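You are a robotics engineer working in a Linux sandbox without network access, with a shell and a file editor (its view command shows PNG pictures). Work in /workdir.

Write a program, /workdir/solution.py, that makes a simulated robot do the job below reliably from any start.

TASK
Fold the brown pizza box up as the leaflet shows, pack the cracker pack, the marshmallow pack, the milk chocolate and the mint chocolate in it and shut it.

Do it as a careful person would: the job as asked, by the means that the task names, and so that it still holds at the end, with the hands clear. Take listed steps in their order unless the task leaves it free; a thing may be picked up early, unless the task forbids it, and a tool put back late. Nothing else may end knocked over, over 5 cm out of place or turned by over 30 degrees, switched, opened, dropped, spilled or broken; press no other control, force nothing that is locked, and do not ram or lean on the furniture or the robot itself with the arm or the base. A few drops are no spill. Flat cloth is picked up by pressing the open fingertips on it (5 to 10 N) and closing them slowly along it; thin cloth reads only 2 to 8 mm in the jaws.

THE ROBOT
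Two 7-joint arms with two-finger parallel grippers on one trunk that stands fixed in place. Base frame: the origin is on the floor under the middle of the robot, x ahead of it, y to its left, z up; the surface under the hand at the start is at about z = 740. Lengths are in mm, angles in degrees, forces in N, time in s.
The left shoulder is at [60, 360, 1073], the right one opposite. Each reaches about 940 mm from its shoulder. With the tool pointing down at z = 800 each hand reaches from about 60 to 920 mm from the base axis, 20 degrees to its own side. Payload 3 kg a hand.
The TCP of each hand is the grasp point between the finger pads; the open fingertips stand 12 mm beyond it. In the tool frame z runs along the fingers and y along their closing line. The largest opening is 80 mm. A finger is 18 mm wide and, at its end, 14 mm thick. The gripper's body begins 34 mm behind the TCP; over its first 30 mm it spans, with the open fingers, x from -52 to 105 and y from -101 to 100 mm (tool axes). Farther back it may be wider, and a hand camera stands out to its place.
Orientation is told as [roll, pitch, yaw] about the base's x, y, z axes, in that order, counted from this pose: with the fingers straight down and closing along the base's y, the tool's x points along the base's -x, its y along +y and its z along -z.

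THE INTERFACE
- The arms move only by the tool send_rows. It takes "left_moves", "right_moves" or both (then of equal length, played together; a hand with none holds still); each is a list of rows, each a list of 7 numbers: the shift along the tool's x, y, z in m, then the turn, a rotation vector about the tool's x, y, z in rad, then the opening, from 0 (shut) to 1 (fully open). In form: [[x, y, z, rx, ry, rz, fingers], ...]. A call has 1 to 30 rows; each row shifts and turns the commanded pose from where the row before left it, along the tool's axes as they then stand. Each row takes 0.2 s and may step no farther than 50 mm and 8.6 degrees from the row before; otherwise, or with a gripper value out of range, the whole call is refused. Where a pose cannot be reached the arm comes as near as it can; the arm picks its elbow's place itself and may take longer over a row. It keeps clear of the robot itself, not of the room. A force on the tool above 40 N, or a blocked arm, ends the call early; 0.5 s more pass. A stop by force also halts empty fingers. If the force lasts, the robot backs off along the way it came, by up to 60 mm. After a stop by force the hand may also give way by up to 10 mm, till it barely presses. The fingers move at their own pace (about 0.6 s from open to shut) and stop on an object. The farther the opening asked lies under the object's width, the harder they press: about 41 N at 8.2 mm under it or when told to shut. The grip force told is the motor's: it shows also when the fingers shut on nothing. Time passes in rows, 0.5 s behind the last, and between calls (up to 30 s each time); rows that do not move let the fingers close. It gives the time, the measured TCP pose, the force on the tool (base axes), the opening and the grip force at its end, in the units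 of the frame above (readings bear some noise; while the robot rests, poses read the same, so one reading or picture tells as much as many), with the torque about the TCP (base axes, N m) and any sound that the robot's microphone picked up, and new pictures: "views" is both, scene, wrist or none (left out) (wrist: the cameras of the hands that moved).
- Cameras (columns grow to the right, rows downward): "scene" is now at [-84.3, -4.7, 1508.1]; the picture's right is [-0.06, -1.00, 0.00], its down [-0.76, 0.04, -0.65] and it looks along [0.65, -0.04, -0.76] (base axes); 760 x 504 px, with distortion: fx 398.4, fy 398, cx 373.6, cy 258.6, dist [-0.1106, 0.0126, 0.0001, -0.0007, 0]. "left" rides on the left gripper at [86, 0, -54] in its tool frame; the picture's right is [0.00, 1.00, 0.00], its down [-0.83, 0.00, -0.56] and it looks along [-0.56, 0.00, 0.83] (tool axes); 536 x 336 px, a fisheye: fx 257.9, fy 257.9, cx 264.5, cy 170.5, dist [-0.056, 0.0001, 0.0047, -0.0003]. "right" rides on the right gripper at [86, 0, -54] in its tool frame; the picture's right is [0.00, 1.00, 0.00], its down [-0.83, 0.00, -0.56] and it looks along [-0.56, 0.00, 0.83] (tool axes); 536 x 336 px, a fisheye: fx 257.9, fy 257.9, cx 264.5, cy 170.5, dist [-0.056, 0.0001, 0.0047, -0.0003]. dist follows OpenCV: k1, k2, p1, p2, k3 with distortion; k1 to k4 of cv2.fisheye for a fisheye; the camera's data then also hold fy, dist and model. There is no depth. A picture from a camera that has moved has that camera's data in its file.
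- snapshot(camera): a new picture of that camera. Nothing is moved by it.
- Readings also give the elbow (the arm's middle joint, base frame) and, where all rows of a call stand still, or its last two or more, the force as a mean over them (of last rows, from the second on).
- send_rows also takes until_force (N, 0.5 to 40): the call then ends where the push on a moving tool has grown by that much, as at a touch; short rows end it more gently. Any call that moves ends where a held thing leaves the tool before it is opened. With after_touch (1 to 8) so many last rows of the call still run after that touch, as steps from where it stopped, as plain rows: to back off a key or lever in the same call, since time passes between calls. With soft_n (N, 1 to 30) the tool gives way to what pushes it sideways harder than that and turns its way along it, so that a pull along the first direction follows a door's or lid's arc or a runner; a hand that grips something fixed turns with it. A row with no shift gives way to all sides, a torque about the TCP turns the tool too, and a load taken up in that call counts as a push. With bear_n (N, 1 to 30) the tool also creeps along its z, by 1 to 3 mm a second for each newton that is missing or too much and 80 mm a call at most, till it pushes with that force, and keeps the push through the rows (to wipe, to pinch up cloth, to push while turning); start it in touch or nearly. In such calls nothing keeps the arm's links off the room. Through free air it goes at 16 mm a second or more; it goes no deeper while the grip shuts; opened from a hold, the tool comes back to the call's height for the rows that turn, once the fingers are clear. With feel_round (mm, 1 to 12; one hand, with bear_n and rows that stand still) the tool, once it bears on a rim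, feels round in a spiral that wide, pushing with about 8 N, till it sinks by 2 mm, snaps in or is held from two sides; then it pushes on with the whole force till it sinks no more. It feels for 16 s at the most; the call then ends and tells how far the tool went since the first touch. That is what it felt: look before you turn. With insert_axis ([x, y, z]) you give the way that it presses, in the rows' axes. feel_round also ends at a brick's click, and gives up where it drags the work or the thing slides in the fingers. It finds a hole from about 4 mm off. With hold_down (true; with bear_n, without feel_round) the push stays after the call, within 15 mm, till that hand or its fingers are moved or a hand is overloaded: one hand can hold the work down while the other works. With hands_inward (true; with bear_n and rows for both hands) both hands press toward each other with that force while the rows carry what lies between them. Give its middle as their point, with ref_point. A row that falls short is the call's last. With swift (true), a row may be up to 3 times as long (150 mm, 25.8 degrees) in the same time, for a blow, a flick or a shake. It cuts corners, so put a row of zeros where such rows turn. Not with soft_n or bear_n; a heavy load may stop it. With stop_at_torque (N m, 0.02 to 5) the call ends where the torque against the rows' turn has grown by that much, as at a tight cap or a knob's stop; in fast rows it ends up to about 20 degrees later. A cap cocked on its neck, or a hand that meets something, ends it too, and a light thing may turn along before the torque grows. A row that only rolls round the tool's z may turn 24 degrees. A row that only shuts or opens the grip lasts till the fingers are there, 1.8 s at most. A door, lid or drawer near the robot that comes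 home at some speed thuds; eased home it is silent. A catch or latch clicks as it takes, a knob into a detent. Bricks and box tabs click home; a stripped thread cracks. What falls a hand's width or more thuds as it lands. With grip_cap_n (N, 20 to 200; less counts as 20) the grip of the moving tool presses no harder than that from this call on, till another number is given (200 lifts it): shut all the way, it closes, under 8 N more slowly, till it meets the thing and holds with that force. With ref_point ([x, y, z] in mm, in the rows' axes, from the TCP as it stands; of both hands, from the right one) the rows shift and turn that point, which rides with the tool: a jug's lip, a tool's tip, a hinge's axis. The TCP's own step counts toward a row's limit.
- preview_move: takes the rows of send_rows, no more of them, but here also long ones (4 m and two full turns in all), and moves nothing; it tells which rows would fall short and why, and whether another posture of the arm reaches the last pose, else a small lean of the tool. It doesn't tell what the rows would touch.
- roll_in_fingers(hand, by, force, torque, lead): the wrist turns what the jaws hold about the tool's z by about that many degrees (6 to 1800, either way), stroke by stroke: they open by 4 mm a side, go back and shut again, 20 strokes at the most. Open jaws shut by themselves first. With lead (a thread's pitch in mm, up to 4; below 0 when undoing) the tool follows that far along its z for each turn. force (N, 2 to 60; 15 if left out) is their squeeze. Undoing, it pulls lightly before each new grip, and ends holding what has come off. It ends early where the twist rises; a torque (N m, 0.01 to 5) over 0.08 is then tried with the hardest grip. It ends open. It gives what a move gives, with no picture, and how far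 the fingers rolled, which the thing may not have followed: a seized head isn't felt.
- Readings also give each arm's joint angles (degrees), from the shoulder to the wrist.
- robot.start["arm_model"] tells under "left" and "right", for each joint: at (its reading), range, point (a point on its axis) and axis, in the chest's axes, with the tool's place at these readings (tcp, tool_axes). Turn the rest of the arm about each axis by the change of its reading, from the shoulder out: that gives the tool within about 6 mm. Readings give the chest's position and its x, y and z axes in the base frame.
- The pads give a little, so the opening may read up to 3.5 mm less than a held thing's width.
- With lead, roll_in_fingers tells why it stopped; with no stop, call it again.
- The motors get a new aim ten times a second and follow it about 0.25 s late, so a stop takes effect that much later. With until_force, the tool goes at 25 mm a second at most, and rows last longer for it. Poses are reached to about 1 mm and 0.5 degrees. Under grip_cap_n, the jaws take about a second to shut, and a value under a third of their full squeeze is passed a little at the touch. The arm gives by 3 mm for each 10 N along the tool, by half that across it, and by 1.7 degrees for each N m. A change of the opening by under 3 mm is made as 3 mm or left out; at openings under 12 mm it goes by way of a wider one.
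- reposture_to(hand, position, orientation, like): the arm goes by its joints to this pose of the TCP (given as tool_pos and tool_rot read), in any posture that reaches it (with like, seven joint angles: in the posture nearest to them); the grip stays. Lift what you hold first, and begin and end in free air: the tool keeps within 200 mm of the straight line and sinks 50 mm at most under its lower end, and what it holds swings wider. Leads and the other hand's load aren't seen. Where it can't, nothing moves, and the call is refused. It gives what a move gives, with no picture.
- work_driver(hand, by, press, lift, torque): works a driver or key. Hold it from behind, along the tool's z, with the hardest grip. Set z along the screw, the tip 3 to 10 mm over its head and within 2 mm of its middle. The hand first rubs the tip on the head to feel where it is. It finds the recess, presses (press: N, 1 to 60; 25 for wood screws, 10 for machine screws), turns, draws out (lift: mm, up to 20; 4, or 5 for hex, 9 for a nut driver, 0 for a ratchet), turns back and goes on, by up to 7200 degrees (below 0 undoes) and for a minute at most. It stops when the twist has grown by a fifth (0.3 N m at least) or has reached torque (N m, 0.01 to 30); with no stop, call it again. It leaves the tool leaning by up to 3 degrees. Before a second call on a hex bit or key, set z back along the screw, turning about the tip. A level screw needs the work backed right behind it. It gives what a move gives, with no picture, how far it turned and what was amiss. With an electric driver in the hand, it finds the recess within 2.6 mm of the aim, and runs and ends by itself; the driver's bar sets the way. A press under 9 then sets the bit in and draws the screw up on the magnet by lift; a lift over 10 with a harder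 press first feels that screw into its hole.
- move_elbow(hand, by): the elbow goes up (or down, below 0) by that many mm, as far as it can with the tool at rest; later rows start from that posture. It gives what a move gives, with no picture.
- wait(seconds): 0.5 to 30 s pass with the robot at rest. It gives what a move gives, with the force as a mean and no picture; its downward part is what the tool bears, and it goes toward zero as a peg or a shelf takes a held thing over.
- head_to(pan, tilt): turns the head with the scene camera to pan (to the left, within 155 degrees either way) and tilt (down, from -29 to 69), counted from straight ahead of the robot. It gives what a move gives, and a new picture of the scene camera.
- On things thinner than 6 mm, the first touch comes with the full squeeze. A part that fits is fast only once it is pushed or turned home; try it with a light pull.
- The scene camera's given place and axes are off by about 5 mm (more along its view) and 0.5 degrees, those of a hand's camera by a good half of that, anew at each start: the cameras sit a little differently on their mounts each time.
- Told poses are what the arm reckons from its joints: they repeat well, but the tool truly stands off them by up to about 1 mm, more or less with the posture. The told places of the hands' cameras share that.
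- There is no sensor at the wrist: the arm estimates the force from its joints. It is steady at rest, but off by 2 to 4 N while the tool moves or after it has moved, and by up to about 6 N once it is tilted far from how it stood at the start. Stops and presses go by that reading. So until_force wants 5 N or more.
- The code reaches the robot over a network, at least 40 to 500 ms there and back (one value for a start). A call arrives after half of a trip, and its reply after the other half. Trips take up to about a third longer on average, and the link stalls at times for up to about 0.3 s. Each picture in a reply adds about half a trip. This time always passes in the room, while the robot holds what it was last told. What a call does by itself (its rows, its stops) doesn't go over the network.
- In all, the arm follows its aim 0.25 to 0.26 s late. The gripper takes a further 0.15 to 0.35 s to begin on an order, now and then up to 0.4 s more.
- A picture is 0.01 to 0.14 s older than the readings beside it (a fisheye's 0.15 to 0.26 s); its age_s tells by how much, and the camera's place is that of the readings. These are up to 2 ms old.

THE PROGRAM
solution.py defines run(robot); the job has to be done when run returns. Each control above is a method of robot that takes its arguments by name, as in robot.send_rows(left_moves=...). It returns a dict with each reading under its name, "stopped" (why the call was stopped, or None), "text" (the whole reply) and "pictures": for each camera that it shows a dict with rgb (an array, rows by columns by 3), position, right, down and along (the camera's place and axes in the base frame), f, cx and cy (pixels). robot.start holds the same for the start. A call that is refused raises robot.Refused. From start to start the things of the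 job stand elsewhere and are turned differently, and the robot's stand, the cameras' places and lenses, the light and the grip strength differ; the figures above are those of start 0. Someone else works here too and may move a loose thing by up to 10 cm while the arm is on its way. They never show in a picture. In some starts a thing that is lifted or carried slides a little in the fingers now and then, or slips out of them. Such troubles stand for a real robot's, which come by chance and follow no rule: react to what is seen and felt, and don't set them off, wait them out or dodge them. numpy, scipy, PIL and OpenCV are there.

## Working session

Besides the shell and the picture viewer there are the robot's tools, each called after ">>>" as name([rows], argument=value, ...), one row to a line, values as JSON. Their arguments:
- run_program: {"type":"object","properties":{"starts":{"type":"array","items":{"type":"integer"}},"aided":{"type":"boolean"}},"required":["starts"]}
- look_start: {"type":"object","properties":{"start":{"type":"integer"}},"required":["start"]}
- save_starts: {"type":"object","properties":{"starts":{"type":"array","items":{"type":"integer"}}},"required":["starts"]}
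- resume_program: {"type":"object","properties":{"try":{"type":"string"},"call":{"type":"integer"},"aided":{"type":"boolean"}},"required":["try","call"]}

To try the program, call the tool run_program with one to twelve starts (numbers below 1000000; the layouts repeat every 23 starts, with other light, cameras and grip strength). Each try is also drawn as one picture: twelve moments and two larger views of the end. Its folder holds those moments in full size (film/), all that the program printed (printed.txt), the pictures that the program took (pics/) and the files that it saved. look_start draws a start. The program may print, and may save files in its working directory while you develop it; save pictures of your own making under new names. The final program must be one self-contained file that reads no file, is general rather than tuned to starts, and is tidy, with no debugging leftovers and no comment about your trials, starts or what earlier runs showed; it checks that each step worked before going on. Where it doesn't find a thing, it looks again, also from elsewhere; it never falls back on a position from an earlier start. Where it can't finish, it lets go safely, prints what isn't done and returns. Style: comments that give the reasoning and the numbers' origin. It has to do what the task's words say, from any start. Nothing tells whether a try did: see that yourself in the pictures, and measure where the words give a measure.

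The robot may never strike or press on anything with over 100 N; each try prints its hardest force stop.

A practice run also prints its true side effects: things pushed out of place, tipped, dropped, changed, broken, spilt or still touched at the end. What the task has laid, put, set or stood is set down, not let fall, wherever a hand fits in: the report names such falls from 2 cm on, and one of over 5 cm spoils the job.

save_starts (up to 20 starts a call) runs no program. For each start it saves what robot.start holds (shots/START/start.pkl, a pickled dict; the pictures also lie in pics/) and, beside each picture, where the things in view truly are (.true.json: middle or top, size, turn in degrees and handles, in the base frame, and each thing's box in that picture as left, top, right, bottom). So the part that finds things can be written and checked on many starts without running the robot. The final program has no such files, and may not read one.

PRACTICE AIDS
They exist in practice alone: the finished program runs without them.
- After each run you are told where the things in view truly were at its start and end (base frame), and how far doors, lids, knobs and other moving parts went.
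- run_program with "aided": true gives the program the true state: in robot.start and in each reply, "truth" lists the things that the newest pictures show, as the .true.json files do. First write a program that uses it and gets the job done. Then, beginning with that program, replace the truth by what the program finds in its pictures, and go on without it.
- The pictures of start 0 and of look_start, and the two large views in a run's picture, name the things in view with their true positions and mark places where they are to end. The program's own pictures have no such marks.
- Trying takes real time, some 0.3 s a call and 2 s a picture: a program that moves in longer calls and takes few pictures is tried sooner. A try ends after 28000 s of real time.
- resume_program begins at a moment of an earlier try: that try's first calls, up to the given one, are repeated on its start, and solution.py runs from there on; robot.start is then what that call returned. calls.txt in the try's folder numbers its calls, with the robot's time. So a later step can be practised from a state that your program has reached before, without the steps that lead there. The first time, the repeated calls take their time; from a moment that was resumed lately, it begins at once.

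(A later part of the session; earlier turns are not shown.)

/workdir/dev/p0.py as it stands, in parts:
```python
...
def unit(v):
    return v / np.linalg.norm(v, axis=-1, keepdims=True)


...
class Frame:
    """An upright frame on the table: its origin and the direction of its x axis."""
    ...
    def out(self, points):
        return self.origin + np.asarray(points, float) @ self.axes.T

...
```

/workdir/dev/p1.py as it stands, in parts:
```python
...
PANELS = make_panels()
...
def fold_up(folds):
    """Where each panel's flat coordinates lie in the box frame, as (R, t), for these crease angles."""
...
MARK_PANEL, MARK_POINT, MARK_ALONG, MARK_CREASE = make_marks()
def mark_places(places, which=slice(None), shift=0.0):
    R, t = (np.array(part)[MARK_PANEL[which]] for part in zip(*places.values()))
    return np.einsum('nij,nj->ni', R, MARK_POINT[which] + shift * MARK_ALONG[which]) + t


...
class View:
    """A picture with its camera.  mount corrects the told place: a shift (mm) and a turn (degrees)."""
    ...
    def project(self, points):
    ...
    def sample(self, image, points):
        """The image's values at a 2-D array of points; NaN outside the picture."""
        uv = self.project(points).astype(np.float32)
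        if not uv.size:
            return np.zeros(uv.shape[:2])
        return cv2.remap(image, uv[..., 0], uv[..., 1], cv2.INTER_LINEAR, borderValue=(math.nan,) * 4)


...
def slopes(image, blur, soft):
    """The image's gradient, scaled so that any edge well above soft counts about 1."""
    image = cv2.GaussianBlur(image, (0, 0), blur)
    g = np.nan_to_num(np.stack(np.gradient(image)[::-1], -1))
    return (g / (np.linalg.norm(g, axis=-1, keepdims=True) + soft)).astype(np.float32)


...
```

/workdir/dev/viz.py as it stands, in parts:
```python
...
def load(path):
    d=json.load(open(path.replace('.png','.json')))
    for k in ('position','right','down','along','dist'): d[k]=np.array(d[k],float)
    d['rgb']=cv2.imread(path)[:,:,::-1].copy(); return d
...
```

>>> run_program(starts=[38,62,51,57], aided=true)

```text
start 38: the program ran to its end; ended at 754 s after 396 calls; force stops 0; side effects: none; picture: runs/059_start38/film.png
truly, at the start (base frame, mm): brown pizza box middle [518.0, -94.0, 741.0], turned -110.0 degrees; cracker pack middle [852.0, 61.0, 751.0], turned 169.0 degrees; brown pizza box inside top [520.0, -95.0, 743.0], turned -110.0 degrees; marshmallow pack middle [705.0, 227.0, 752.0], turned -7.0 degrees; milk chocolate middle [610.0, 123.0, 748.0], turned -18.0 degrees; mint chocolate middle [694.0, 71.0, 748.0], turned 69.0 degrees; brown pizza box right side middle [483.0, -191.0, 741.0], turned to 0.0 degrees (shut 90.0, open 0.0); brown pizza box right back ear middle [584.0, -228.0, 741.0], turned to 0.0 degrees (shut 90.0, open 0.0); brown pizza box back wall middle [620.0, -131.0, 741.0], turned to -0.0 degrees (shut 90.0, open 0.0); brown pizza box right front ear middle [379.0, -154.0, 741.0], turned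 to -0.0 degrees (shut 90.0, open 0.0); brown pizza box front wall middle [416.0, -57.0, 741.0], turned to -0.0 degrees (shut 90.0, open 0.0); brown pizza box left side middle [553.0, 3.0, 741.0], turned to 0.0 degrees (shut 90.0, open 0.0); brown pizza box wall top middle [391.0, -48.0, 741.0], turned to -0.0 degrees (shut 90.0, open 0.0); brown pizza box left back ear middle [654.0, -35.0, 741.0], turned to 0.0 degrees (shut 90.0, open 0.0); brown pizza box right lid wing middle [688.0, -255.0, 741.0], turned to 0.0 degrees (shut 90.0, open 0.0); brown pizza box lid middle [717.0, -167.0, 741.0], turned to 0.0 degrees (shut 90.0, open 0.0)
truly, at the end (base frame, mm): brown pizza box middle [412.0, -170.0, 741.0], turned -123.0 degrees; cracker pack middle [451.0, -197.0, 754.0], turned 58.0 degrees; brown pizza box inside top [413.0, -171.0, 743.0], turned -123.0 degrees; marshmallow pack middle [392.0, -161.0, 755.0], turned -33.0 degrees; milk chocolate middle [452.0, -195.0, 773.0], turned -122.0 degrees; mint chocolate middle [390.0, -161.0, 775.0], turned -31.0 degrees; brown pizza box lid flap middle [575.0, -277.0, 924.0], turned to 49.1 degrees (shut 90.0, open 0.0); brown pizza box right lid wing middle [495.0, -314.0, 849.0], turned to 90.0 degrees (shut 90.0, open 0.0); brown pizza box lid middle [548.0, -259.0, 837.0], turned to 26.3 degrees (shut 90.0, open 0.0); brown pizza box left lid wing middle [577.0, -189.0, 849.0], turned to 89.3 degrees (shut 90.0, open 0.0); brown pizza box right back ear middle [452.0, -260.0, 766.0], turned to 84.7 degrees (shut 90.0, open 0.0); brown pizza box back wall middle [499.0, -227.0, 755.0], turned to 34.1 degrees (shut 90.0, open 0.0); brown pizza box right side middle [368.0, -237.0, 766.0], turned to 89.1 degrees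 (shut 90.0, open 0.0); brown pizza box left back ear middle [509.0, -171.0, 766.0], turned to 87.2 degrees (shut 90.0, open 0.0); brown pizza box wall top middle [344.0, -126.0, 790.0], turned to 87.3 degrees (shut 90.0, open 0.0); brown pizza box left side middle [455.0, -104.0, 766.0], turned to 89.1 degrees (shut 90.0, open 0.0)
truly, parts that move: brown pizza box right side turns from 90 (shut) to 0 (open) degrees: 0 at the start, 0 to 140.2 on the way, 89.1 at the end; brown pizza box right back ear turns from 90 (shut) to 0 (open) degrees: 0 at the start, -8.6 to 148.3 on the way, 84.7 at the end; brown pizza box back wall turns from 90 (shut) to 0 (open) degrees: -0 at the start, -1.1 to 90.5 on the way, 34.1 at the end; brown pizza box right front ear turns from 90 (shut) to 0 (open) degrees: -0 at the start, -8.3 to 147.8 on the way, 89.6 at the end; brown pizza box front wall turns from 90 (shut) to 0 (open) degrees: -0 at the start, -0 to 91.2 on the way, 89.4 at the end; brown pizza box left side turns from 90 (shut) to 0 (open) degrees: 0 at the start, 0 to 140.4 on the way, 89.1 at the end; brown pizza box wall top turns from 90 (shut) to 0 (open) degrees: -0 at the start, -0.3 to 98.5 on the way, 87.3 at the end; brown pizza box left back ear turns from 90 (shut) to 0 (open) degrees: 0 at the start, -9.1 to 147.7 on the way, 87.2 at the end
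survey 13 t18; set_out 64 t101; fold_sides 96 t178; fold_ears 130 t245; 162 ['roll_in'] stopped in row 4 (left hand): the held thing left the tool; 
fold_front 175 t333; fold_wings 209 t402; fold_flap 246 t467; pack 313 t586; Letting go, since practice.
shut 392 t743; Stopped at shutting the lid: it did not work in 3 goes.  Not done: shutting the lid.
let_go 394 t747;

start 62: the program ran to its end; ended at 861 s after 427 calls; force stops 0; side effects: none; picture: runs/059_start62/film.png
truly, at the start (base frame, mm): brown pizza box middle [544.0, -37.0, 741.0], turned -138.0 degrees; cracker pack middle [735.0, 48.0, 751.0], turned -152.0 degrees; brown pizza box inside top [545.0, -38.0, 743.0], turned -138.0 degrees; marshmallow pack middle [882.0, 154.0, 752.0], turned 81.0 degrees; milk chocolate middle [528.0, 164.0, 748.0], turned 49.0 degrees; mint chocolate middle [675.0, 189.0, 748.0], turned 170.0 degrees; brown pizza box lid middle [687.0, -193.0, 741.0], turned to 0.0 degrees (shut 90.0, open 0.0); brown pizza box back wall middle [617.0, -117.0, 741.0], turned to -0.0 degrees (shut 90.0, open 0.0); brown pizza box left lid wing middle [758.0, -133.0, 741.0], turned to 0.0 degrees (shut 90.0, open 0.0); brown pizza box right lid wing middle [620.0, -258.0, 741.0], turned to 0.0 degrees (shut 90.0, open 0.0); brown pizza box left back ear middle [693.0, -47.0, 741.0], turned to 0.0 degrees (shut 90.0, open 0.0); brown pizza box right back ear middle [541.0, -186.0, 741.0], turned to 0.0 degrees (shut 90.0, open 0.0); brown pizza box lid flap middle [753.0, -266.0, 741.0], turned to 0.0 degrees (shut 90.0, open 0.0); brown pizza box left side middle [620.0, 32.0, 741.0], turned to 0.0 degrees (shut 90.0, open 0.0); brown pizza box right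 side middle [468.0, -107.0, 741.0], turned to 0.0 degrees (shut 90.0, open 0.0); brown pizza box left front ear middle [546.0, 113.0, 741.0], turned to -0.0 degrees (shut 90.0, open 0.0)
truly, at the end (base frame, mm): brown pizza box middle [421.0, -157.0, 741.0], turned -125.0 degrees; cracker pack middle [459.0, -181.0, 754.0], turned 55.0 degrees; brown pizza box inside top [422.0, -158.0, 743.0], turned -125.0 degrees; marshmallow pack middle [400.0, -145.0, 755.0], turned -34.0 degrees; milk chocolate middle [458.0, -183.0, 773.0], turned -125.0 degrees; mint chocolate middle [401.0, -146.0, 775.0], turned 145.0 degrees; brown pizza box lid flap middle [589.0, -275.0, 919.0], turned to 47.5 degrees (shut 90.0, open 0.0); brown pizza box right lid wing middle [503.0, -307.0, 847.0], turned to 87.7 degrees (shut 90.0, open 0.0); brown pizza box lid middle [558.0, -253.0, 835.0], turned to 22.6 degrees (shut 90.0, open 0.0); brown pizza box left lid wing middle [590.0, -184.0, 847.0], turned to 88.3 degrees (shut 90.0, open 0.0); brown pizza box right back ear middle [459.0, -248.0, 766.0], turned to 84.4 degrees (shut 90.0, open 0.0); brown pizza box right side middle [375.0, -222.0, 766.0], turned to 89.1 degrees (shut 90.0, open 0.0); brown pizza box back wall middle [506.0, -217.0, 755.0], turned to 34.1 degrees (shut 90.0, open 0.0); brown pizza box left back ear middle [518.0, -161.0, 766.0], turned to 87.6 degrees (shut 90.0, open 0.0); brown pizza box wall top middle [355.0, -111.0, 790.0], turned to 87.9 degrees (shut 90.0, open 0.0); brown pizza box left side middle [467.0, -92.0, 766.0], turned to 89.1 degrees (shut 90.0, open 0.0)
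truly, parts that move: brown pizza box lid turns from 90 (shut) to 0 (open) degrees: 0 at the start, -1 to 56.9 on the way, 22.6 at the end; brown pizza box back wall turns from 90 (shut) to 0 (open) degrees: -0 at the start, -1.2 to 90.5 on the way, 34.1 at the end; brown pizza box left lid wing turns from 90 (shut) to 0 (open) degrees: 0 at the start, 0 to 153.3 on the way, 88.3 at the end; brown pizza box right lid wing turns from 90 (shut) to 0 (open) degrees: 0 at the start, 0 to 152.8 on the way, 87.7 at the end; brown pizza box left back ear turns from 90 (shut) to 0 (open) degrees: 0 at the start, -7.5 to 148.4 on the way, 87.6 at the end; brown pizza box right back ear turns from 90 (shut) to 0 (open) degrees: 0 at the start, -9.9 to 147.9 on the way, 84.4 at the end; brown pizza box lid flap turns from 90 (shut) to 0 (open) degrees: 0 at the start, 0 to 89.9 on the way, 47.5 at the end; brown pizza box left side turns from 90 (shut) to 0 (open) degrees: 0 at the start, 0 to 139.7 on the way, 89.1 at the end
survey 13 t20; set_out 79 t139; fold_sides 111 t219; fold_ears 145 t290; 176 ['roll_in'] stopped in row 2 (left hand): the held thing left the tool; 
fold_front 190 t384; fold_wings 226 t457; fold_flap 263 t528; 288 ['lay_in'] stopped in row 6 (left hand): the held thing left the tool; 
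The marshmallow pack slipped out.
pack 344 t684; Letting go, since practice.
shut 423 t849; Stopped at shutting the lid: it did not work in 3 goes.  Not done: shutting the lid.
let_go 425 t854;

start 51: the program ran to its end; ended at 979 s after 482 calls; force stops 0; side effects: none; picture: runs/059_start51/film.png
truly, at the start (base frame, mm): brown pizza box middle [541.0, -104.0, 741.0], turned -148.0 degrees; cracker pack middle [870.0, -77.0, 751.0], turned 175.0 degrees; brown pizza box inside top [542.0, -106.0, 743.0], turned -148.0 degrees; marshmallow pack middle [750.0, 28.0, 752.0], turned 122.0 degrees; milk chocolate middle [648.0, 98.0, 748.0], turned 11.0 degrees; mint chocolate middle [717.0, 220.0, 748.0], turned -72.0 degrees; brown pizza box left front ear middle [570.0, 43.0, 741.0], turned to -0.0 degrees (shut 90.0, open 0.0); brown pizza box inner wall middle [455.0, 34.0, 741.0], turned to 0.0 degrees (shut 90.0, open 0.0); brown pizza box right back ear middle [510.0, -250.0, 741.0], turned to 0.0 degrees (shut 90.0, open 0.0); brown pizza box wall top middle [469.0, 11.0, 741.0], turned to -0.0 degrees (shut 90.0, open 0.0); brown pizza box back wall middle [598.0, -196.0, 741.0], turned to -0.0 degrees (shut 90.0, open 0.0); brown pizza box right lid wing middle [575.0, -336.0, 741.0], turned to 0.0 degrees (shut 90.0, open 0.0); brown pizza box front wall middle [484.0, -12.0, 741.0], turned to -0.0 degrees (shut 90.0, open 0.0); brown pizza box lid middle [652.0, -284.0, 741.0], turned to 0.0 degrees (shut 90.0, open 0.0); brown pizza box right side middle [453.0, -159.0, 741.0], turned to -0.0 degrees (shut 90.0, open 0.0); brown pizza box left side middle [628.0, -50.0, 741.0], turned to -0.0 degrees (shut 90.0, open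 0.0)
truly, at the end (base frame, mm): brown pizza box middle [415.0, -145.0, 741.0], turned -128.0 degrees; cracker pack middle [455.0, -171.0, 754.0], turned 52.0 degrees; brown pizza box inside top [416.0, -146.0, 743.0], turned -128.0 degrees; marshmallow pack middle [395.0, -128.0, 755.0], turned 142.0 degrees; milk chocolate middle [454.0, -170.0, 773.0], turned -128.0 degrees; mint chocolate middle [394.0, -130.0, 775.0], turned -38.0 degrees; brown pizza box lid flap middle [545.0, -247.0, 940.0], turned to 47.9 degrees (shut 90.0, open 0.0); brown pizza box right lid wing middle [472.0, -284.0, 858.0], turned to 90.2 degrees (shut 90.0, open 0.0); brown pizza box lid middle [530.0, -236.0, 848.0], turned to 27.1 degrees (shut 90.0, open 0.0); brown pizza box left lid wing middle [564.0, -167.0, 858.0], turned to 88.7 degrees (shut 90.0, open 0.0); brown pizza box right back ear middle [448.0, -238.0, 766.0], turned to 85.3 degrees (shut 90.0, open 0.0); brown pizza box back wall middle [495.0, -208.0, 758.0], turned to 42.6 degrees (shut 90.0, open 0.0); brown pizza box right side middle [366.0, -208.0, 766.0], turned to 89.1 degrees (shut 90.0, open 0.0); brown pizza box left back ear middle [512.0, -155.0, 766.0], turned to 87.2 degrees (shut 90.0, open 0.0); brown pizza box wall top middle [351.0, -96.0, 790.0], turned to 87.2 degrees (shut 90.0, open 0.0); brown pizza box left side middle [464.0, -83.0, 766.0], turned to 89.1 degrees (shut 90.0, open 0.0)
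truly, parts that move: brown pizza box left front ear turns from 90 (shut) to 0 (open) degrees: -0 at the start, -6.7 to 148.1 on the way, 89.6 at the end; brown pizza box inner wall turns from 90 (shut) to 0 (open) degrees: 0 at the start, -0.1 to 106.7 on the way, 91.9 at the end; brown pizza box right back ear turns from 90 (shut) to 0 (open) degrees: 0 at the start, -9 to 147.7 on the way, 85.3 at the end; brown pizza box wall top turns from 90 (shut) to 0 (open) degrees: -0 at the start, -0 to 98.7 on the way, 87.2 at the end; brown pizza box back wall turns from 90 (shut) to 0 (open) degrees: -0 at the start, -1.2 to 90.5 on the way, 42.6 at the end; brown pizza box right lid wing turns from 90 (shut) to 0 (open) degrees: 0 at the start, 0 to 156.7 on the way, 90.2 at the end; brown pizza box front wall turns from 90 (shut) to 0 (open) degrees: -0 at the start, -0 to 91.2 on the way, 89.4 at the end; brown pizza box lid turns from 90 (shut) to 0 (open) degrees: 0 at the start, -1 to 57.5 on the way, 27.1 at the end
survey 13 t20; set_out 97 t182; fold_sides 129 t266; fold_ears 163 t339; 195 ['roll_in'] stopped in row 3 (left hand): the held thing left the tool; 
fold_front 208 t434; fold_wings 244 t511; fold_flap 281 t583; pack 396 t794; Letting go, since practice.
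shut 475 t964; Stopped at shutting the lid: it did not work in 3 goes.  Not done: shutting the lid.
let_go 477 t969; 479 reposture_to REFUSED it found no way there; nothing moved

start 57: the program ran to its end; ended at 1047 s after 458 calls; force stops 1, the hardest at 40 N; side effects: none; picture: runs/059_start57/film.png
truly, at the start (base frame, mm): brown pizza box middle [598.0, -233.0, 741.0], turned -173.0 degrees; cracker pack middle [876.0, -17.0, 751.0], turned -52.0 degrees; brown pizza box inside top [598.0, -234.0, 743.0], turned -173.0 degrees; marshmallow pack middle [692.0, 80.0, 752.0], turned 121.0 degrees; milk chocolate middle [865.0, -150.0, 748.0], turned -175.0 degrees; mint chocolate middle [776.0, -96.0, 748.0], turned 95.0 degrees; brown pizza box right side middle [496.0, -246.0, 741.0], turned to 0.0 degrees (shut 90.0, open 0.0); brown pizza box right back ear middle [510.0, -353.0, 741.0], turned to 0.0 degrees (shut 90.0, open 0.0); brown pizza box right front ear middle [482.0, -137.0, 741.0], turned to -0.0 degrees (shut 90.0, open 0.0); brown pizza box back wall middle [612.0, -340.0, 741.0], turned to -0.0 degrees (shut 90.0, open 0.0); brown pizza box right lid wing middle [534.0, -457.0, 741.0], turned to 0.0 degrees (shut 90.0, open 0.0); brown pizza box front wall middle [584.0, -125.0, 741.0], turned to -0.0 degrees (shut 90.0, open 0.0); brown pizza box inner wall middle [577.0, -71.0, 741.0], turned to -0.0 degrees (shut 90.0, open 0.0); brown pizza box wall top middle [580.0, -98.0, 741.0], turned to -0.0 degrees (shut 90.0, open 0.0); brown pizza box lid middle [625.0, -442.0, 741.0], turned to -0.0 degrees (shut 90.0, open 0.0); brown pizza box left side middle [700.0, -219.0, 741.0], turned to -0.0 degrees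 (shut 90.0, open 0.0)
truly, at the end (base frame, mm): brown pizza box middle [467.0, -211.0, 741.0], turned -108.0 degrees; cracker pack middle [509.0, -226.0, 754.0], turned -109.0 degrees; brown pizza box inside top [469.0, -211.0, 743.0], turned -108.0 degrees; marshmallow pack middle [441.0, -205.0, 755.0], turned 162.0 degrees; milk chocolate middle [510.0, -225.0, 773.0], turned 71.0 degrees; mint chocolate middle [442.0, -206.0, 775.0], turned -18.0 degrees; brown pizza box left lid wing middle [604.0, -177.0, 860.0], turned to 90.2 degrees (shut 90.0, open 0.0); brown pizza box wall top middle [390.0, -185.0, 790.0], turned to 88.2 degrees (shut 90.0, open 0.0); brown pizza box inner wall middle [394.0, -186.0, 766.0], turned to 91.0 degrees (shut 90.0, open 0.0); brown pizza box front wall middle [387.0, -184.0, 766.0], turned to 89.4 degrees (shut 90.0, open 0.0); brown pizza box left back ear middle [561.0, -186.0, 766.0], turned to 87.7 degrees (shut 90.0, open 0.0); brown pizza box lid middle [597.0, -253.0, 853.0], turned to 29.6 degrees (shut 90.0, open 0.0); brown pizza box right side middle [442.0, -286.0, 766.0], turned to 89.1 degrees (shut 90.0, open 0.0); brown pizza box left side middle [492.0, -135.0, 766.0], turned to 89.1 degrees (shut 90.0, open 0.0); brown pizza box lid flap middle [604.0, -256.0, 945.0], turned to 50.7 degrees (shut 90.0, open 0.0); brown pizza box back wall middle [563.0, -242.0, 759.0], turned to 46.2 degrees (shut 90.0, open 0.0)
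truly, parts that move: brown pizza box right side turns from 90 (shut) to 0 (open) degrees: 0 at the start, -0.1 to 139.9 on the way, 89.1 at the end; brown pizza box right back ear turns from 90 (shut) to 0 (open) degrees: 0 at the start, -7.8 to 148.2 on the way, 85.8 at the end; brown pizza box right front ear turns from 90 (shut) to 0 (open) degrees: -0 at the start, -7.5 to 148.2 on the way, 89.6 at the end; brown pizza box back wall turns from 90 (shut) to 0 (open) degrees: -0 at the start, -1.2 to 90.5 on the way, 46.2 at the end; brown pizza box right lid wing turns from 90 (shut) to 0 (open) degrees: 0 at the start, 0 to 153.2 on the way, 88.9 at the end; brown pizza box front wall turns from 90 (shut) to 0 (open) degrees: -0 at the start, -0.1 to 91 on the way, 89.4 at the end; brown pizza box inner wall turns from 90 (shut) to 0 (open) degrees: -0 at the start, -0 to 106.3 on the way, 91 at the end; brown pizza box wall top turns from 90 (shut) to 0 (open) degrees: -0 at the start, -0 to 98.1 on the way, 88.2 at the end
survey 13 t24; 22 ['lay_aside'] stopped in row 6 (right hand): the held thing left the tool;
The mint chocolate slipped out.
Letting go, since the blank slipped from the fingertips.
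120 ['feel_table'] stopped in row 9 (right hand): the force on the tool passed 
set_out 133 t272; fold_sides 166 t364; fold_ears 200 t448; 227 ['roll_in'] stopped in row 4 (left hand): the held thing left the tool; 
233 ['roll_in'] stopped in row 4 (left hand): the held thing left the tool; 
fold_front 246 t558; fold_wings 282 t645; fold_flap 319 t728; pack 386 t874; Letting go, since practice.
451 ['tuck_flap']  m can: row 7 (row 7: the arm is stretched; short by 6.0 mm and 1.0 degrees)
452 ['tuck_flap']   can: row 1 (row 1: the arm is stretched; short by 23.0 mm and 0.0 degrees)
Letting go, since a pose is out of reach.
454 ['let_go']   can: row 2 (row 2: the arm is stretched; short by 11.0 mm and 0.0 degrees)
455 ['let_go']  m can: row 1 (row 1: the arm is stretched; short by 6.0 mm and 0.0 degrees)
shut 455 t1042; Stopped at shutting the lid: a pose is out of reach.  Not done: shutting the lid.
457 ['let_go']   can: row 2 (row 2: the arm is stretched; short by 11.0 mm and 0.0 degrees)
458 ['let_go']  m can: row 1 (row 1: the arm is stretched; short by 5.0 mm and 0.0 degrees)
let_go 458 t1046; The hands could not be drawn back: a pose is out of reach.
```

```bash
cd /workdir; for r in 38 57; do awk '/>> lower_lid/{c=1} c' runs/059_start$r/log.txt | sed -e 's/ o0.0//g; s/the force on the tool passed.*//; s/LIM.*//; s/ est .*//' | grep -v -E "snapshot|reposture|pack \[|chocolate \[" | sed -e "s/'right side.*'back wall'/'back wall'/" | cut -c1-230| head -64 | tail -57; echo; done
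```

```text
339 t638 L12 | [-34, 119, 37] F[1, 2, -1] | [1, -79, 140] F[1, 1, 0] o80.2 
      MOVED brown pizza box [443, -80, 741] [434, -81, 741] since 339 tilt 0
340 t640 L7 | [-33, 94, 36] F[0, 3, -1] | [1, -79, 140] F[2, 1, 0] o80.2 
    >> let_go
341 t642 L3R3 | [-33, 94, 36] F[0, 3, -1] | [1, -79, 140] F[1, 1, 0] o80.2 
342 t643 L5R5 | [-52, 116, 78] F[1, 1, -2] | [1, -80, 190] F[2, 0, -2] o80.2 
343 t644 L2 | [-52, 116, 119] F[0, 2, -2] | [1, -79, 190] F[2, 1, -2] o80.2 
      MOVED brown pizza box [434, -81, 741] [441, -121, 741] since 343 tilt 0
344 t646 L5R5 | [-130, 40, 232] F[0, 1, -2] o79.8 | [131, 39, 231] F[0, 2, 1] o80.2 
    >> locate
348 t648 ['shut'] box [445, -81, -89] err [39.8, -4.5, 5.1] share [0.4, 0.16] true {'right side': 89, 'right back ear': 86, 'right front ear': 90, 'left side': 89, 'wall top': 87, 'left back ear': 87, 'right lid wing': 90, 'lid': 
    >> locate_by_pack
348 t648 ['shut'] box [442, -122, -83] err [-1.5, -1.3, -0.7] share [0.4, 0.31] true {'right side': 89, 'right back ear': 86, 'right front ear': 90, 'left side': 89, 'wall top': 87, 'left back ear': 87, 'right lid wing': 90, 'lid'
    >> lower_lid
349 t653 L8 | [-77, -87, 72] F[-2, 0, -4] | [92, 34, 232] F[1, 1, -1] o80.2 
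350 t655 L5 | [-77, -87, 64] F[-3, 3, 8] | [93, 34, 232] F[1, 1, -1] o80.2 
351 t656 R3 | [-77, -87, 64] F[-1, 2, 8] | [1, 65, 287] F[2, 3, -1] o80.2 
352 t658 R8 | [-77, -87, 64] F[-4, 2, 8] | [0, 65, 198] F[1, 2, 1] o80.2 
353 t664 R24 | [-77, -87, 64] F[-3, 3, 8] | [0, -66, 164] F[2, 2, 0] o80.2 
354 t665 L3 | [-127, -87, 84] F[1, 1, -5] | [-1, -65, 164] F[1, 1, -2] o80.2 
355 t666 R4 | [-127, -87, 84] F[1, 1, -4] | [0, -78, 141] F[1, 5, 1] o80.2 
    >> tuck_flap
      MOVED brown pizza box [441, -121, 741] [428, -147, 741] since 355 tilt 0
356 t670 L12 | [-33, 120, 38] F[0, 1, -2] | [0, -78, 141] F[1, 1, -1] o80.2 
357 t671 L4 | [-34, 107, 37] F[0, 4, -2] | [0, -78, 141] F[1, 1, -1] o80.2 
358 t674 R8 | [-34, 107, 37] F[0, 2, -1] | [-1, -35, 135] F[3, 1, 0] o80.2 
359 t680 R30 | [-34, 107, 37] F[0, 1, -3] | [0, -30, 76] F[3, 3, 0] o80.2 
360 t682 R5 | [-34, 107, 37] F[0, 1, -3] | [0, -31, 73] F[3, 1, -2] o80.2 
361 t684 R6 | [-34, 107, 37] F[0, 1, -3] | [0, -51, 82] F[1, 4, -2] o80.2 
362 t687 R11 | [-34, 107, 37] F[0, 1, -3] | [0, -52, 64] F[4, 3, 5] o80.2 
363 t689 L10R10 | [-34, 130, 44] F[-1, 2, -3] | [0, -38, 115] F[2, 1, -2] o80.2 
364 t690 L3R3 | [-129, 139, 104] F[0, 2, -2] | [0, -20, 186] F[3, 3, -3] o80.2 
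365 t691 L1 | [-129, 140, 119] F[0, 2, -2] | [0, -20, 186] F[3, 3, -2] o80.2 
366 t694 L5R5 | [-131, 40, 231] F[-2, -1, 0] o79.8 | [130, 41, 233] F[1, 2, 0] o80.2 
    >> locate
370 t698 ['shut'] box [442, -122, -83] err [24.7, -18.4, -20.7] share [0.24, 0.14] true {'back wall': 45, 'left side': 89, 'left back ear': 87, 'right lid wing': 90, 'lid': 28, 'left front ear': 90, 'left lid wing': 89, 'lid flap'
    >> locate_by_pack
370 t698 ['shut'] box [430, -151, -104] err [-0.8, -3.3, -0.3] share [0.4, 0.38, 0.09] true {'back wall': 45, 'left side': 89, 'left back ear': 87, 'right lid wing': 90, 'lid': 28, 'left front ear': 90, 'left lid wing': 89, 'lid f
    >> lower_lid
371 t702 L8 | [-76, -86, 72] F[-1, 1, -4] | [77, 88, 232] F[0, 2, -1] o80.2 
372 t703 L5 | [-76, -86, 65] F[-4, 1, 14] | [77, 88, 232] F[0, 3, -1] o80.2 
373 t704 R3 | [-76, -86, 65] F[-4, 1, 14] | [0, 63, 288] F[2, 4, -1] o80.2 
374 t707 R8 | [-76, -86, 65] F[-4, 1, 14] | [0, 63, 197] F[-2, 2, 0] o80.2 
375 t712 R24 | [-76, -86, 65] F[-4, 1, 14] | [1, -67, 163] F[-2, 4, -1] o80.2 
376 t713 L3 | [-126, -86, 85] F[1, 0, -4] | [1, -67, 163] F[-1, 4, -1] o80.2 
377 t715 R4 | [-126, -86, 85] F[1, -1, -3] | [1, -79, 141] F[-1, 4, 0] o80.2 
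    >> tuck_flap
      MOVED brown pizza box [427, -149, 741] [412, -170, 741] since 377 tilt 0
378 t718 L12 | [-34, 122, 38] F[0, 2, -1] | [0, -79, 141] F[1, 1, 0] o80.2 
379 t719 L4 | [-34, 109, 37] F[0, 2, -1] | [1, -79, 141] F[1, 1, 0] o80.2 
380 t721 R8 | [-34, 108, 38] F[-1, 0, -2] | [0, -36, 134] F[3, 3, -1] o80.2 
381 t728 R30 | [-34, 109, 38] F[-1, 2, 0] | [0, -30, 75] F[0, 5, 0] o80.2 
382 t730 R5 | [-34, 109, 38] F[-1, 2, 0] | [1, -32, 73] F[0, 4, 0] o80.2 
383 t731 R6 | [-34, 109, 38] F[0, 2, -1] | [1, -52, 81] F[0, 4, -2] o80.2 
384 t734 R11 | [-34, 108, 38] F[-1, 1, -1] | [1, -52, 62] F[4, 3, 4] o80.2 
385 t737 L10R10 | [-34, 131, 46] F[-1, 0, -2] | [1, -39, 115] F[1, 1, -2] o80.2 
386 t738 L3R3 | [-129, 141, 105] F[0, 3, 0] | [0, -22, 185] F[2, 2, -1] o80.2 

412 t940 L12 | [-35, 121, 38] F[-2, -1, 2] | [0, -79, 140] F[-1, -2, 1] o79.8 
      MOVED brown pizza box [486, -171, 741] [476, -172, 741] since 412 tilt 0
413 t942 L7 | [-35, 96, 37] F[-2, 0, 1] | [0, -79, 140] F[0, -2, 1] o79.8 
    >> let_go
414 t944 L3R3 | [-35, 96, 37] F[-3, 0, 1] | [0, -79, 140] F[0, -2, 1] o79.8 
415 t946 L5R5 | [-53, 118, 78] F[-1, -1, 0] | [0, -79, 190] F[-1, -1, -2] o79.8 
416 t947 L2 | [-53, 118, 121] F[-3, -1, 0] | [0, -79, 190] F[-1, -1, -2] o79.8 
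417 t949 L5R5 | [-130, 40, 232] F[2, -1, 0] o80.0 | [129, 39, 232] F[0, -3, -1] o79.7 
    >> locate
421 t953 ['shut'] box [483, -171, -90] err [8.7, -8.4, 2.4] share [0.36, 0.15] true {'back wall': 46, 'right lid wing': 89, 'lid': 30, 'left side': 89, 'lid flap': 51, 'left lid wing': 90, 'left back ear': 88}
    >> locate_by_pack
421 t953 ['shut'] box [476, -181, -89] err [-1.1, -0.7, 0.6] share [0.44, 0.43, 0.42] true {'back wall': 46, 'right lid wing': 89, 'lid': 30, 'left side': 89, 'lid flap': 51, 'left lid wing': 90, 'left back ear': 88}
    >> lower_lid
422 t959 L8 | [-77, -87, 73] F[-3, -3, 1] | [122, 44, 232] F[0, -2, 1] o79.7  
423 t961 L5 | [-77, -87, 65] F[-4, -3, 14] | [121, 44, 232] F[0, -2, 0] o79.7  
424 t963 R4 | [-77, -86, 65] F[-3, -3, 14] | [0, 64, 288] F[1, -1, -1] o79.7  
425 t965 R8 | [-77, -87, 65] F[-4, -3, 15] | [0, 64, 198] F[-1, -1, 1] o79.7  
426 t971 R24 | [-77, -87, 65] F[-4, -2, 14] | [0, -66, 163] F[0, 0, 0] o79.7  
427 t973 L3 | [-127, -87, 85] F[-2, -3, 2] | [0, -66, 163] F[0, 0, -1] o79.7  
428 t975 R4 | [-127, -87, 85] F[-2, -3, 3] | [0, -78, 141] F[0, 0, 0] o79.7  
    >> tuck_flap
      MOVED brown pizza box [475, -180, 741] [468, -208, 741] since 428 tilt 0
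429 t978 L12 | [-34, 119, 37] F[-2, -2, 1] | [0, -79, 141] F[0, -2, -1] o79.7 
430 t980 L4 | [-33, 108, 38] F[0, -2, 1] | [0, -79, 141] F[0, -2, -1] o79.7 
431 t983 R8 | [-34, 108, 37] F[0, -2, 0] | [0, -35, 134] F[0, -2, -2] o79.7 
432 t990 R30 | [-34, 107, 37] F[-3, -1, 0] | [-1, -30, 76] F[0, -1, 0] o79.7 
433 t992 R5 | [-34, 107, 37] F[-3, -1, 0] | [-1, -31, 73] F[0, -2, 0] o79.7 
434 t994 R6 | [-34, 107, 37] F[-2, -1, 0] | [0, -51, 82] F[0, 0, -1] o79.7 
435 t997 R11 | [-34, 107, 37] F[-2, -1, 0] | [-1, -51, 62] F[0, -2, 0] o79.8 
436 t1000 L10R10 | [-34, 130, 45] F[-1, -2, -1] | [0, -37, 114] F[-2, -1, -4] o79.7 
437 t1002 L3R3 | [-128, 139, 105] F[-1, 0, 0] | [0, -21, 186] F[-1, -3, -1] o79.7 
438 t1003 L1 | [-129, 140, 120] F[-1, 0, -1] | [0, -21, 186] F[0, -3, -1] o79.7 
439 t1006 L5R5 | [-131, 40, 231] F[1, -1, 0] o79.8 | [130, 41, 232] F[0, -2, -1] o79.7 
    >> locate
443 t1010 ['shut'] box [476, -181, -89] err [28.7, -9.4, -19.4] share [0.24, 0.15] true {'back wall': 46, 'right lid wing': 89, 'lid': 30, 'left side': 89, 'lid flap': 51, 'left lid wing': 90, 'left back ear': 88, 'left front ear'
    >> locate_by_pack
443 t1010 ['shut'] box [468, -211, -109] err [-1.1, -1.0, 1.1] share [0.33, 0.32, 0.29] true {'back wall': 46, 'right lid wing': 89, 'lid': 30, 'left side': 89, 'lid flap': 51, 'left lid wing': 90, 'left back ear': 88, 'left front
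    >> lower_lid
444 t1016 L8 | [-77, -87, 72] F[-1, -4, 1] | [77, 80, 232] F[0, -1, -1] o79.7 
445 t1018 L5 | [-77, -86, 65] F[-2, -4, 16] | [77, 80, 232] F[0, -1, -1] o79.7 
446 t1020 R3 | [-77, -86, 65] F[-2, -3, 16] | [0, 64, 287] F[1, -2, 0] o79.7 
447 t1023 R8 | [-77, -86, 65] F[-2, -4, 17] | [1, 63, 197] F[1, 0, 1] o79.7 
448 t1028 R24 | [-77, -86, 65] F[-2, -3, 16] | [2, -67, 162] F[-1, -1, 1] o79.7 
449 t1030 L3 | [-127, -87, 85] F[-2, -1, 0] | [1, -67, 162] F[-1, -1, 0] o79.7 
450 t1032 R4 | [-128, -87, 85] F[-2, -2, 1] | [2, -79, 140] F[-1, -1, -1] o79.7 
    >> tuck_flap
451 t1035 L12 | [-179, 125, 116] F[0, -2, -1] | [1, -79, 140] F[0, -2, 1] o79.7  s far as the arm can: row 7 (row 7: the arm is stretched; short by 6.0 mm and 1.0 degrees)
452 t1038 L5 | [-169, 122, 109] F[-2, -2, 0] | [2, -79, 140] F[0, -2, 1] o79.7   far as the arm can: row 1 (row 1: the arm is stretched; short by 23.0 mm and 0.0 degrees)
   !! tuck_flap Trouble('a pose is out of reach')
    >> let_go
453 t1039 L3R3 | [-169, 122, 109] F[-2, -2, 0] | [1, -79, 140] F[0, -2, 1] o79.7 
454 t1041 L5R5 | [-173, 125, 117] F[-1, -2, 0] | [2, -80, 160] F[0, -3, -2] o79.7   far as the arm can: row 2 (row 2: the arm is stretched; short by 11.0 mm and 0.0 degrees)
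455 t1042 L5R5 | [-174, 125, 119] F[0, -2, 0] | [1, -80, 160] F[0, -3, -2] o79.7  s far as the arm can: row 1 (row 1: the arm is stretched; short by 6.0 mm and 0.0 degrees)
   !! let_go Trouble('a pose is out of reach')
   !! shut Trouble('a pose is out of reach')
  >> let_go
456 t1044 L3R3 | [-174, 125, 120] F[0, -2, 0] | [1, -80, 160] F[0, -3, -2] o79.7 
```

```bash
cd /workdir; cat >> dev/p1.py <<'E'


def measure_steep_lid(views, frame, folds):
    """The angles of a back wall and a lid that stand too steeply to show bright: those at which the outlines of lid
    and wings best follow edges of either sign."""
    which = np.isin(np.array(list(PANELS))[MARK_PANEL], ('back', 'lid', 'left wing', 'right wing')) & ~MARK_CREASE
    maps = [slopes(view.light, 1.5, 0.02) for view in views]

    def score(angles):
        places = fold_up({**folds, **angles})
        points, ahead = (frame.out(mark_places(places, which, shift))[None] for shift in (0, 1))
        across = [unit(view.project(ahead) - view.project(points) + 1e-9)[..., ::-1] * (1, -1) for view in views]
        return sum(np.nansum(abs(np.sum(view.sample(edges, points) * normals, -1)))
                   for view, edges, normals in zip(views, maps, across))

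    return max(({'back': back, 'lid': slope - back} for back in range(25, 90, 3) for slope in np.arange(back, back + 70, 1.5)),
               key=score)
E
cat > /tmp/t3.py <<'E'
import pickle,time,glob
exec(open('/workdir/dev/vt.py').read())
for f in sorted(glob.glob('/workdir/runs/059_*/looks.pkl'))+['/workdir/runs/058_start38/looks.pkl']:
  L=pickle.load(open(f,'rb')); seen=set()
  for l in L[::-1]:
    T=l['truth']; a={k[16:]:round(t['now']) for k,t in T.items() if 'now' in t}
    if l['step'][:1]!=['shut'] or a.get('lid',0)<5 or l['n'] in seen: continue
    seen.add(l['n'])
    views=[View(n,p,l['mounts'][n]) for n,p in l['pics']]
    box=Frame(*l['box']) if '059' in f else Frame(453.4,-52.3,740,-75.1); t=time.time()
    print(f[14:25],l['n'],len(views),a.get('back wall'),a.get('lid'),a.get('lid flap'),measure_steep_lid(views,box,l['folds']),round(time.time()-t,1),flush=True)
E
python3 /tmp/t3.py
```

```text
059_start38 392 2 42 28 48 {'back': 40, 'lid': np.float64(30.0)} 1.0
059_start38 370 2 45 28 48 {'back': 46, 'lid': np.float64(27.0)} 1.0
059_start38 348 2 None 29 49 {'back': 43, 'lid': np.float64(31.5)} 1.0
059_start51 475 2 45 29 48 {'back': 40, 'lid': np.float64(36.0)} 1.0
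059_start51 453 2 45 30 49 {'back': 46, 'lid': np.float64(28.5)} 1.0
059_start51 431 2 None 28 49 {'back': 43, 'lid': np.float64(31.5)} 1.0
059_start57 443 2 46 30 51 {'back': 46, 'lid': np.float64(30.0)} 1.0
059_start57 421 2 46 30 51 {'back': 43, 'lid': np.float64(34.5)} 1.0
059_start62 423 2 45 29 50 {'back': 52, 'lid': np.float64(21.0)} 1.0
059_start62 401 2 45 29 50 {'back': 46, 'lid': np.float64(28.5)} 1.0
059_start62 379 2 None 28 50 {'back': 43, 'lid': np.float64(31.5)} 1.0
058_start38 360 3 52 53 25 {'back': 52, 'lid': np.float64(52.5)} 1.2
058_start38 352 2 52 52 25 {'back': 52, 'lid': np.float64(52.5)} 1.0
```

```bash
cd /workdir; awk '/>> carry/{c=1;n=0} c{n++; print; if(n>19)c=0}' runs/059_start57/log.txt | sed -e 's/ o0.0//g; s/the force on the tool passed.*//; s/ est .*//' | grep -v -E "snapshot|reposture" | cut -c1-130; awk '/>> pack/{c=1} />> shut/{c=0} c' runs/059_start51/log.txt | sed -e 's/ o0.0//g; s/the force on the tool passed.*//; s/ true .*//; s/| \[[-0-9, ]*\] F\[[-0-9, ]*\] o[0-9.]* *$//' | grep -v -E "snapshot|reposture" | cut -c1-130 | grep -E ">> (pick|lay|move|lies|find)|MOVED|err|!!|stop" | head -70
```

```text
    >> carry
79 t180 L6R6 | [-140, -102, 77] F[0, 1, 1] | [142, -100, 73] F[0, -1, 0] 
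      >> feel_table
80 t182 L3R3 | [-140, -102, 20] F[2, 0, 2] | [142, -100, 16] F[2, -1, 2] 
81 t184 L8R8 | [-141, -101, 16] F[0, 0, 3] | [142, -100, 13] F[1, -2, 4] 
82 t186 L1R1 | [-141, -102, 16] F[0, 0, 1] | [142, -100, 14] F[1, -1, 0] 
83 t188 L6R6 | [-132, -101, 16] F[0, 1, 1] | [133, -100, 14] F[2, -1, 0] 
84 t189 L3R3 | [-131, -101, 21] F[-1, 1, 1] | [133, -100, 19] F[1, 0, -3] 
   !! carry Trouble('the blank slipped from the fingertips')
    >> let_go
85 t191 L3R3 | [-131, -101, 21] F[-1, 1, 1] | [133, -100, 19] F[1, 0, -3] 
86 t193 L5R5 | [-121, -109, 70] F[0, 3, 0] | [131, -100, 69] F[0, -1, -1] 
    >> look
87 t195 L2R2 | [-121, -109, 120] F[1, 1, 1] | [131, -100, 119] F[0, 0, -2] 
88 t197 L5R5 | [-33, -74, 232] F[0, 0, 1] o80.0 | [131, 40, 232] F[2, -1, -1] o80.0 
      >> locate
    >> carry
98 t210 L6R6 | [-138, -100, 74] F[0, -1, 0] | [141, -100, 73] F[2, 0, 1] 
      >> feel_table
99 t212 L3R3 | [-139, -101, 19] F[0, 1, 0] | [142, -100, 17] F[1, 0, 1] 
100 t215 L8R8 | [-138, -101, 15] F[0, 1, 3] | [141, -99, 13] F[1, 0, 1] 
101 t217 L1R1 | [-138, -101, 16] F[1, 1, 1] | [141, -99, 15] F[0, -2, 0] 
102 t219 L6R6 | [-130, -101, 17] F[-4, -1, -1] | [133, -99, 15] F[5, -1, 1] 
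103 t220 L3R3 | [-130, -102, 21] F[-4, 0, 0] | [133, -99, 20] F[4, -1, -3] 
      MOVED brown pizza box [599, -232, 744] [510, -119, 742] since 103 tilt 0
104 t227 L29R29 | [169, -284, 24] F[-2, -1, -1] | [198, -22, 20] F[3, -1, 1] 
105 t229 L3R3 | [-131, -103, 19] F[0, 1, 0] | [133, -99, 16] F[-1, -2, 2] 
106 t230 L3R3 | [-140, -103, 19] F[1, 1, -1] | [142, -100, 15] F[-2, -2, -1] 
    >> look
107 t232 L3R3 | [-140, -103, 121] F[0, 1, 0] | [142, -99, 121] F[0, 0, 0] 
108 t234 L5R5 | [-129, 41, 233] F[-1, 0, 1] o80.0 | [131, 41, 233] F[0, -1, -1] o80.0 
      >> locate
    >> carry
118 t249 L5R5 | [-141, 25, 73] F[0, -1, 0] | [142, 25, 73] F[0, 0, 0] 
      >> feel_table
119 t250 L3R3 | [-141, 25, 18] F[0, 0, 1] | [141, 24, 18] F[1, -1, 2] 
120 t253 L9R9 | [-142, 25, 13] F[0, 1, 0] | [142, 25, 13] F[0, -2, 1] o10.1 stopped in row 9 (right hand): 
121 t255 L4R4 | [-142, 25, 12] F[0, 0, 2] | [141, 25, 13] F[2, -3, 7] 
122 t256 L1R1 | [-142, 25, 12] F[0, 0, 0] | [141, 25, 13] F[0, -2, 1] 
123 t258 L6R6 | [-135, 25, 13] F[-6, 0, 2] | [135, 25, 13] F[7, -3, 1] 
124 t260 L3R3 | [-135, 25, 18] F[-6, 1, 0] | [135, 25, 18] F[6, -2, -1] 
      MOVED brown pizza box [510, -121, 746] [499, -103, 746] since 124 tilt 0
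125 t262 L4R4 | [-153, -15, 18] F[-6, -1, 0] | [113, 37, 18] F[8, 0, -1] 
126 t264 L3R3 | [-135, 26, 13] F[-8, -1, -2] | [135, 25, 13] F[8, -2, 1] 
127 t265 L3R3 | [-141, 25, 13] F[0, 0, -1] | [142, 25, 13] F[-1, -2, 0] 
    >> look
128 t267 L3R3 | [-142, 25, 120] F[0, 1, 0] | [141, 24, 120] F[-1, 0, -1] 
129 t269 L3R3 | [-130, 40, 232] F[0, -1, -1] o80.0 | [130, 40, 232] F[-1, -2, 0] o80.0 
    >> move_pack cracker pack
      >> pick cracker pack
       cracker pack [646, 240, 55] err [-4.2, 2.4, 0.0] z 751.0
       marshmallow pack [791, 126, 123] err [1.0, 4.2, 0.1] z 752.0
       milk chocolate [587, 141, -18] err [-4.1, 0.9, 0.2] z 748.0
       mint chocolate [722, 221, 108] err [0.2, 4.7, -0.0] z 748.0
      >> lay_in cracker pack
      MOVED cracker pack [644, 237, 751] [644, 237, 815] since 288 tilt 0
      MOVED cracker pack [644, 237, 815] [495, -70, 815] since 289 tilt 1
      MOVED cracker pack [495, -70, 815] [496, -70, 754] since 290 tilt 0
       cracker pack [495, -74, -90] err [-4.2, 0.4, -0.4] z 754.0
       marshmallow pack [791, 126, 123] err [1.0, 4.2, 0.1] z 752.0
       milk chocolate [587, 141, -18] err [-4.1, 0.9, 0.2] z 748.0
       mint chocolate [722, 221, 108] err [0.2, 4.7, -0.0] z 748.0
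    >> lies_packed cracker pack
299 t621 ['pack'] box [449, -71, -90] err [0.3, 0.7, -0.0] share [0.61]
    >> move_pack marshmallow pack
      >> pick marshmallow pack
       cracker pack [495, -74, -90] err [-4.2, 0.4, -0.4] z 754.0
       marshmallow pack [785, 123, 123] err [0.4, -2.8, 0.1] z 752.0
       milk chocolate [587, 141, -18] err [-4.1, 0.9, 0.2] z 748.0
       mint chocolate [722, 221, 108] err [0.2, 4.7, -0.0] z 748.0
      >> lay_in marshmallow pack
      MOVED marshmallow pack [785, 123, 752] [785, 123, 816] since 305 tilt 0
      MOVED marshmallow pack [785, 123, 816] [423, -71, 815] since 306 tilt 0
      MOVED marshmallow pack [423, -71, 815] [423, -70, 755] since 307 tilt 0
308 t643 L13 | [0, -25, 24] F[0, 1, 1] o50.7 | [329, 20, 300] F[1, 0, 2] o80.1 stopped in row 13 (left hand): the force on the too
       cracker pack [495, -74, -90] err [-4.2, 1.4, -0.4] z 754.0
       marshmallow pack [427, -73, 180] err [3.9, -2.8, 0.3] z 755.0
       milk chocolate [587, 141, -18] err [-4.1, 0.9, 0.2] z 748.0
       mint chocolate [722, 221, 108] err [0.2, 4.7, -0.0] z 748.0
    >> lies_packed marshmallow pack
316 t654 ['pack'] box [450, -73, -90] err [-1.5, 0.1, -0.4] share [0.69, 0.53]
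    >> move_pack milk chocolate
      >> pick milk chocolate
       cracker pack [495, -76, -89] err [-5.8, 0.8, -0.8] z 754.0
       marshmallow pack [427, -73, 180] err [3.9, -2.8, 0.3] z 755.0
       milk chocolate [586, 141, -17] err [-3.2, 1.5, -0.7] z 748.0
       mint chocolate [722, 221, 108] err [0.2, 4.7, -0.0] z 748.0
      MOVED milk chocolate [583, 143, 748] [535, 113, 748] since 319 tilt 0
      MOVED milk chocolate [535, 113, 748] [506, 95, 748] since 320 tilt 0
       cracker pack [495, -76, -89] err [-5.8, 0.8, -0.8] z 754.0
       marshmallow pack [427, -73, 180] err [3.9, -2.8, 0.3] z 755.0
       milk chocolate [508, 93, -18] err [-2.9, 1.3, 0.4] z 748.0
       mint chocolate [722, 221, 108] err [0.2, 4.7, -0.0] z 748.0
       cracker pack [495, -76, -89] err [-5.8, 0.8, -0.8] z 754.0
       marshmallow pack [427, -73, 180] err [3.9, -2.8, 0.3] z 755.0
       milk chocolate [509, 92, -18] err [-3.6, 1.9, 0.4] z 748.0
       mint chocolate [722, 221, 108] err [0.2, 4.7, -0.0] z 748.0
      >> lay_aside milk chocolate
      MOVED milk chocolate [505, 94, 753] [552, 112, 753] since 335 tilt 0
       cracker pack [495, -76, -89] err [-5.8, 0.8, -0.8] z 754.0
       marshmallow pack [427, -73, 180] err [3.9, -2.8, 0.3] z 755.0
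       milk chocolate [555, 108, -29] err [-4.0, 1.8, -1.0] z 748.0
       mint chocolate [722, 221, 108] err [0.2, 4.7, -0.0] z 748.0
    >> lies_packed milk chocolate
346 t702 ['pack'] box [450, -69, -91] err [1.7, 0.5, 0.5] share [0.53, 0.52]
    >> move_pack milk chocolate
      >> pick milk chocolate
       cracker pack [495, -73, -90] err [-3.3, 1.1, 0.1] z 754.0
       marshmallow pack [426, -69, 179] err [3.5, 0.9, 1.2] z 755.0
       milk chocolate [554, 108, -29] err [-4.0, 2.3, -1.0] z 748.0
       mint chocolate [722, 221, 108] err [0.2, 4.7, -0.0] z 748.0
      >> lay_aside milk chocolate
      MOVED milk chocolate [551, 111, 754] [568, 112, 754] since 353 tilt 0
       cracker pack [495, -73, -90] err [-3.3, 1.1, 0.1] z 754.0
       marshmallow pack [426, -69, 179] err [3.5, 0.9, 1.2] z 755.0
       milk chocolate [570, 109, -29] err [-3.5, 1.3, -0.0] z 748.0
       mint chocolate [722, 221, 108] err [0.2, 4.7, -0.0] z 748.0
    >> lies_packed milk chocolate
```

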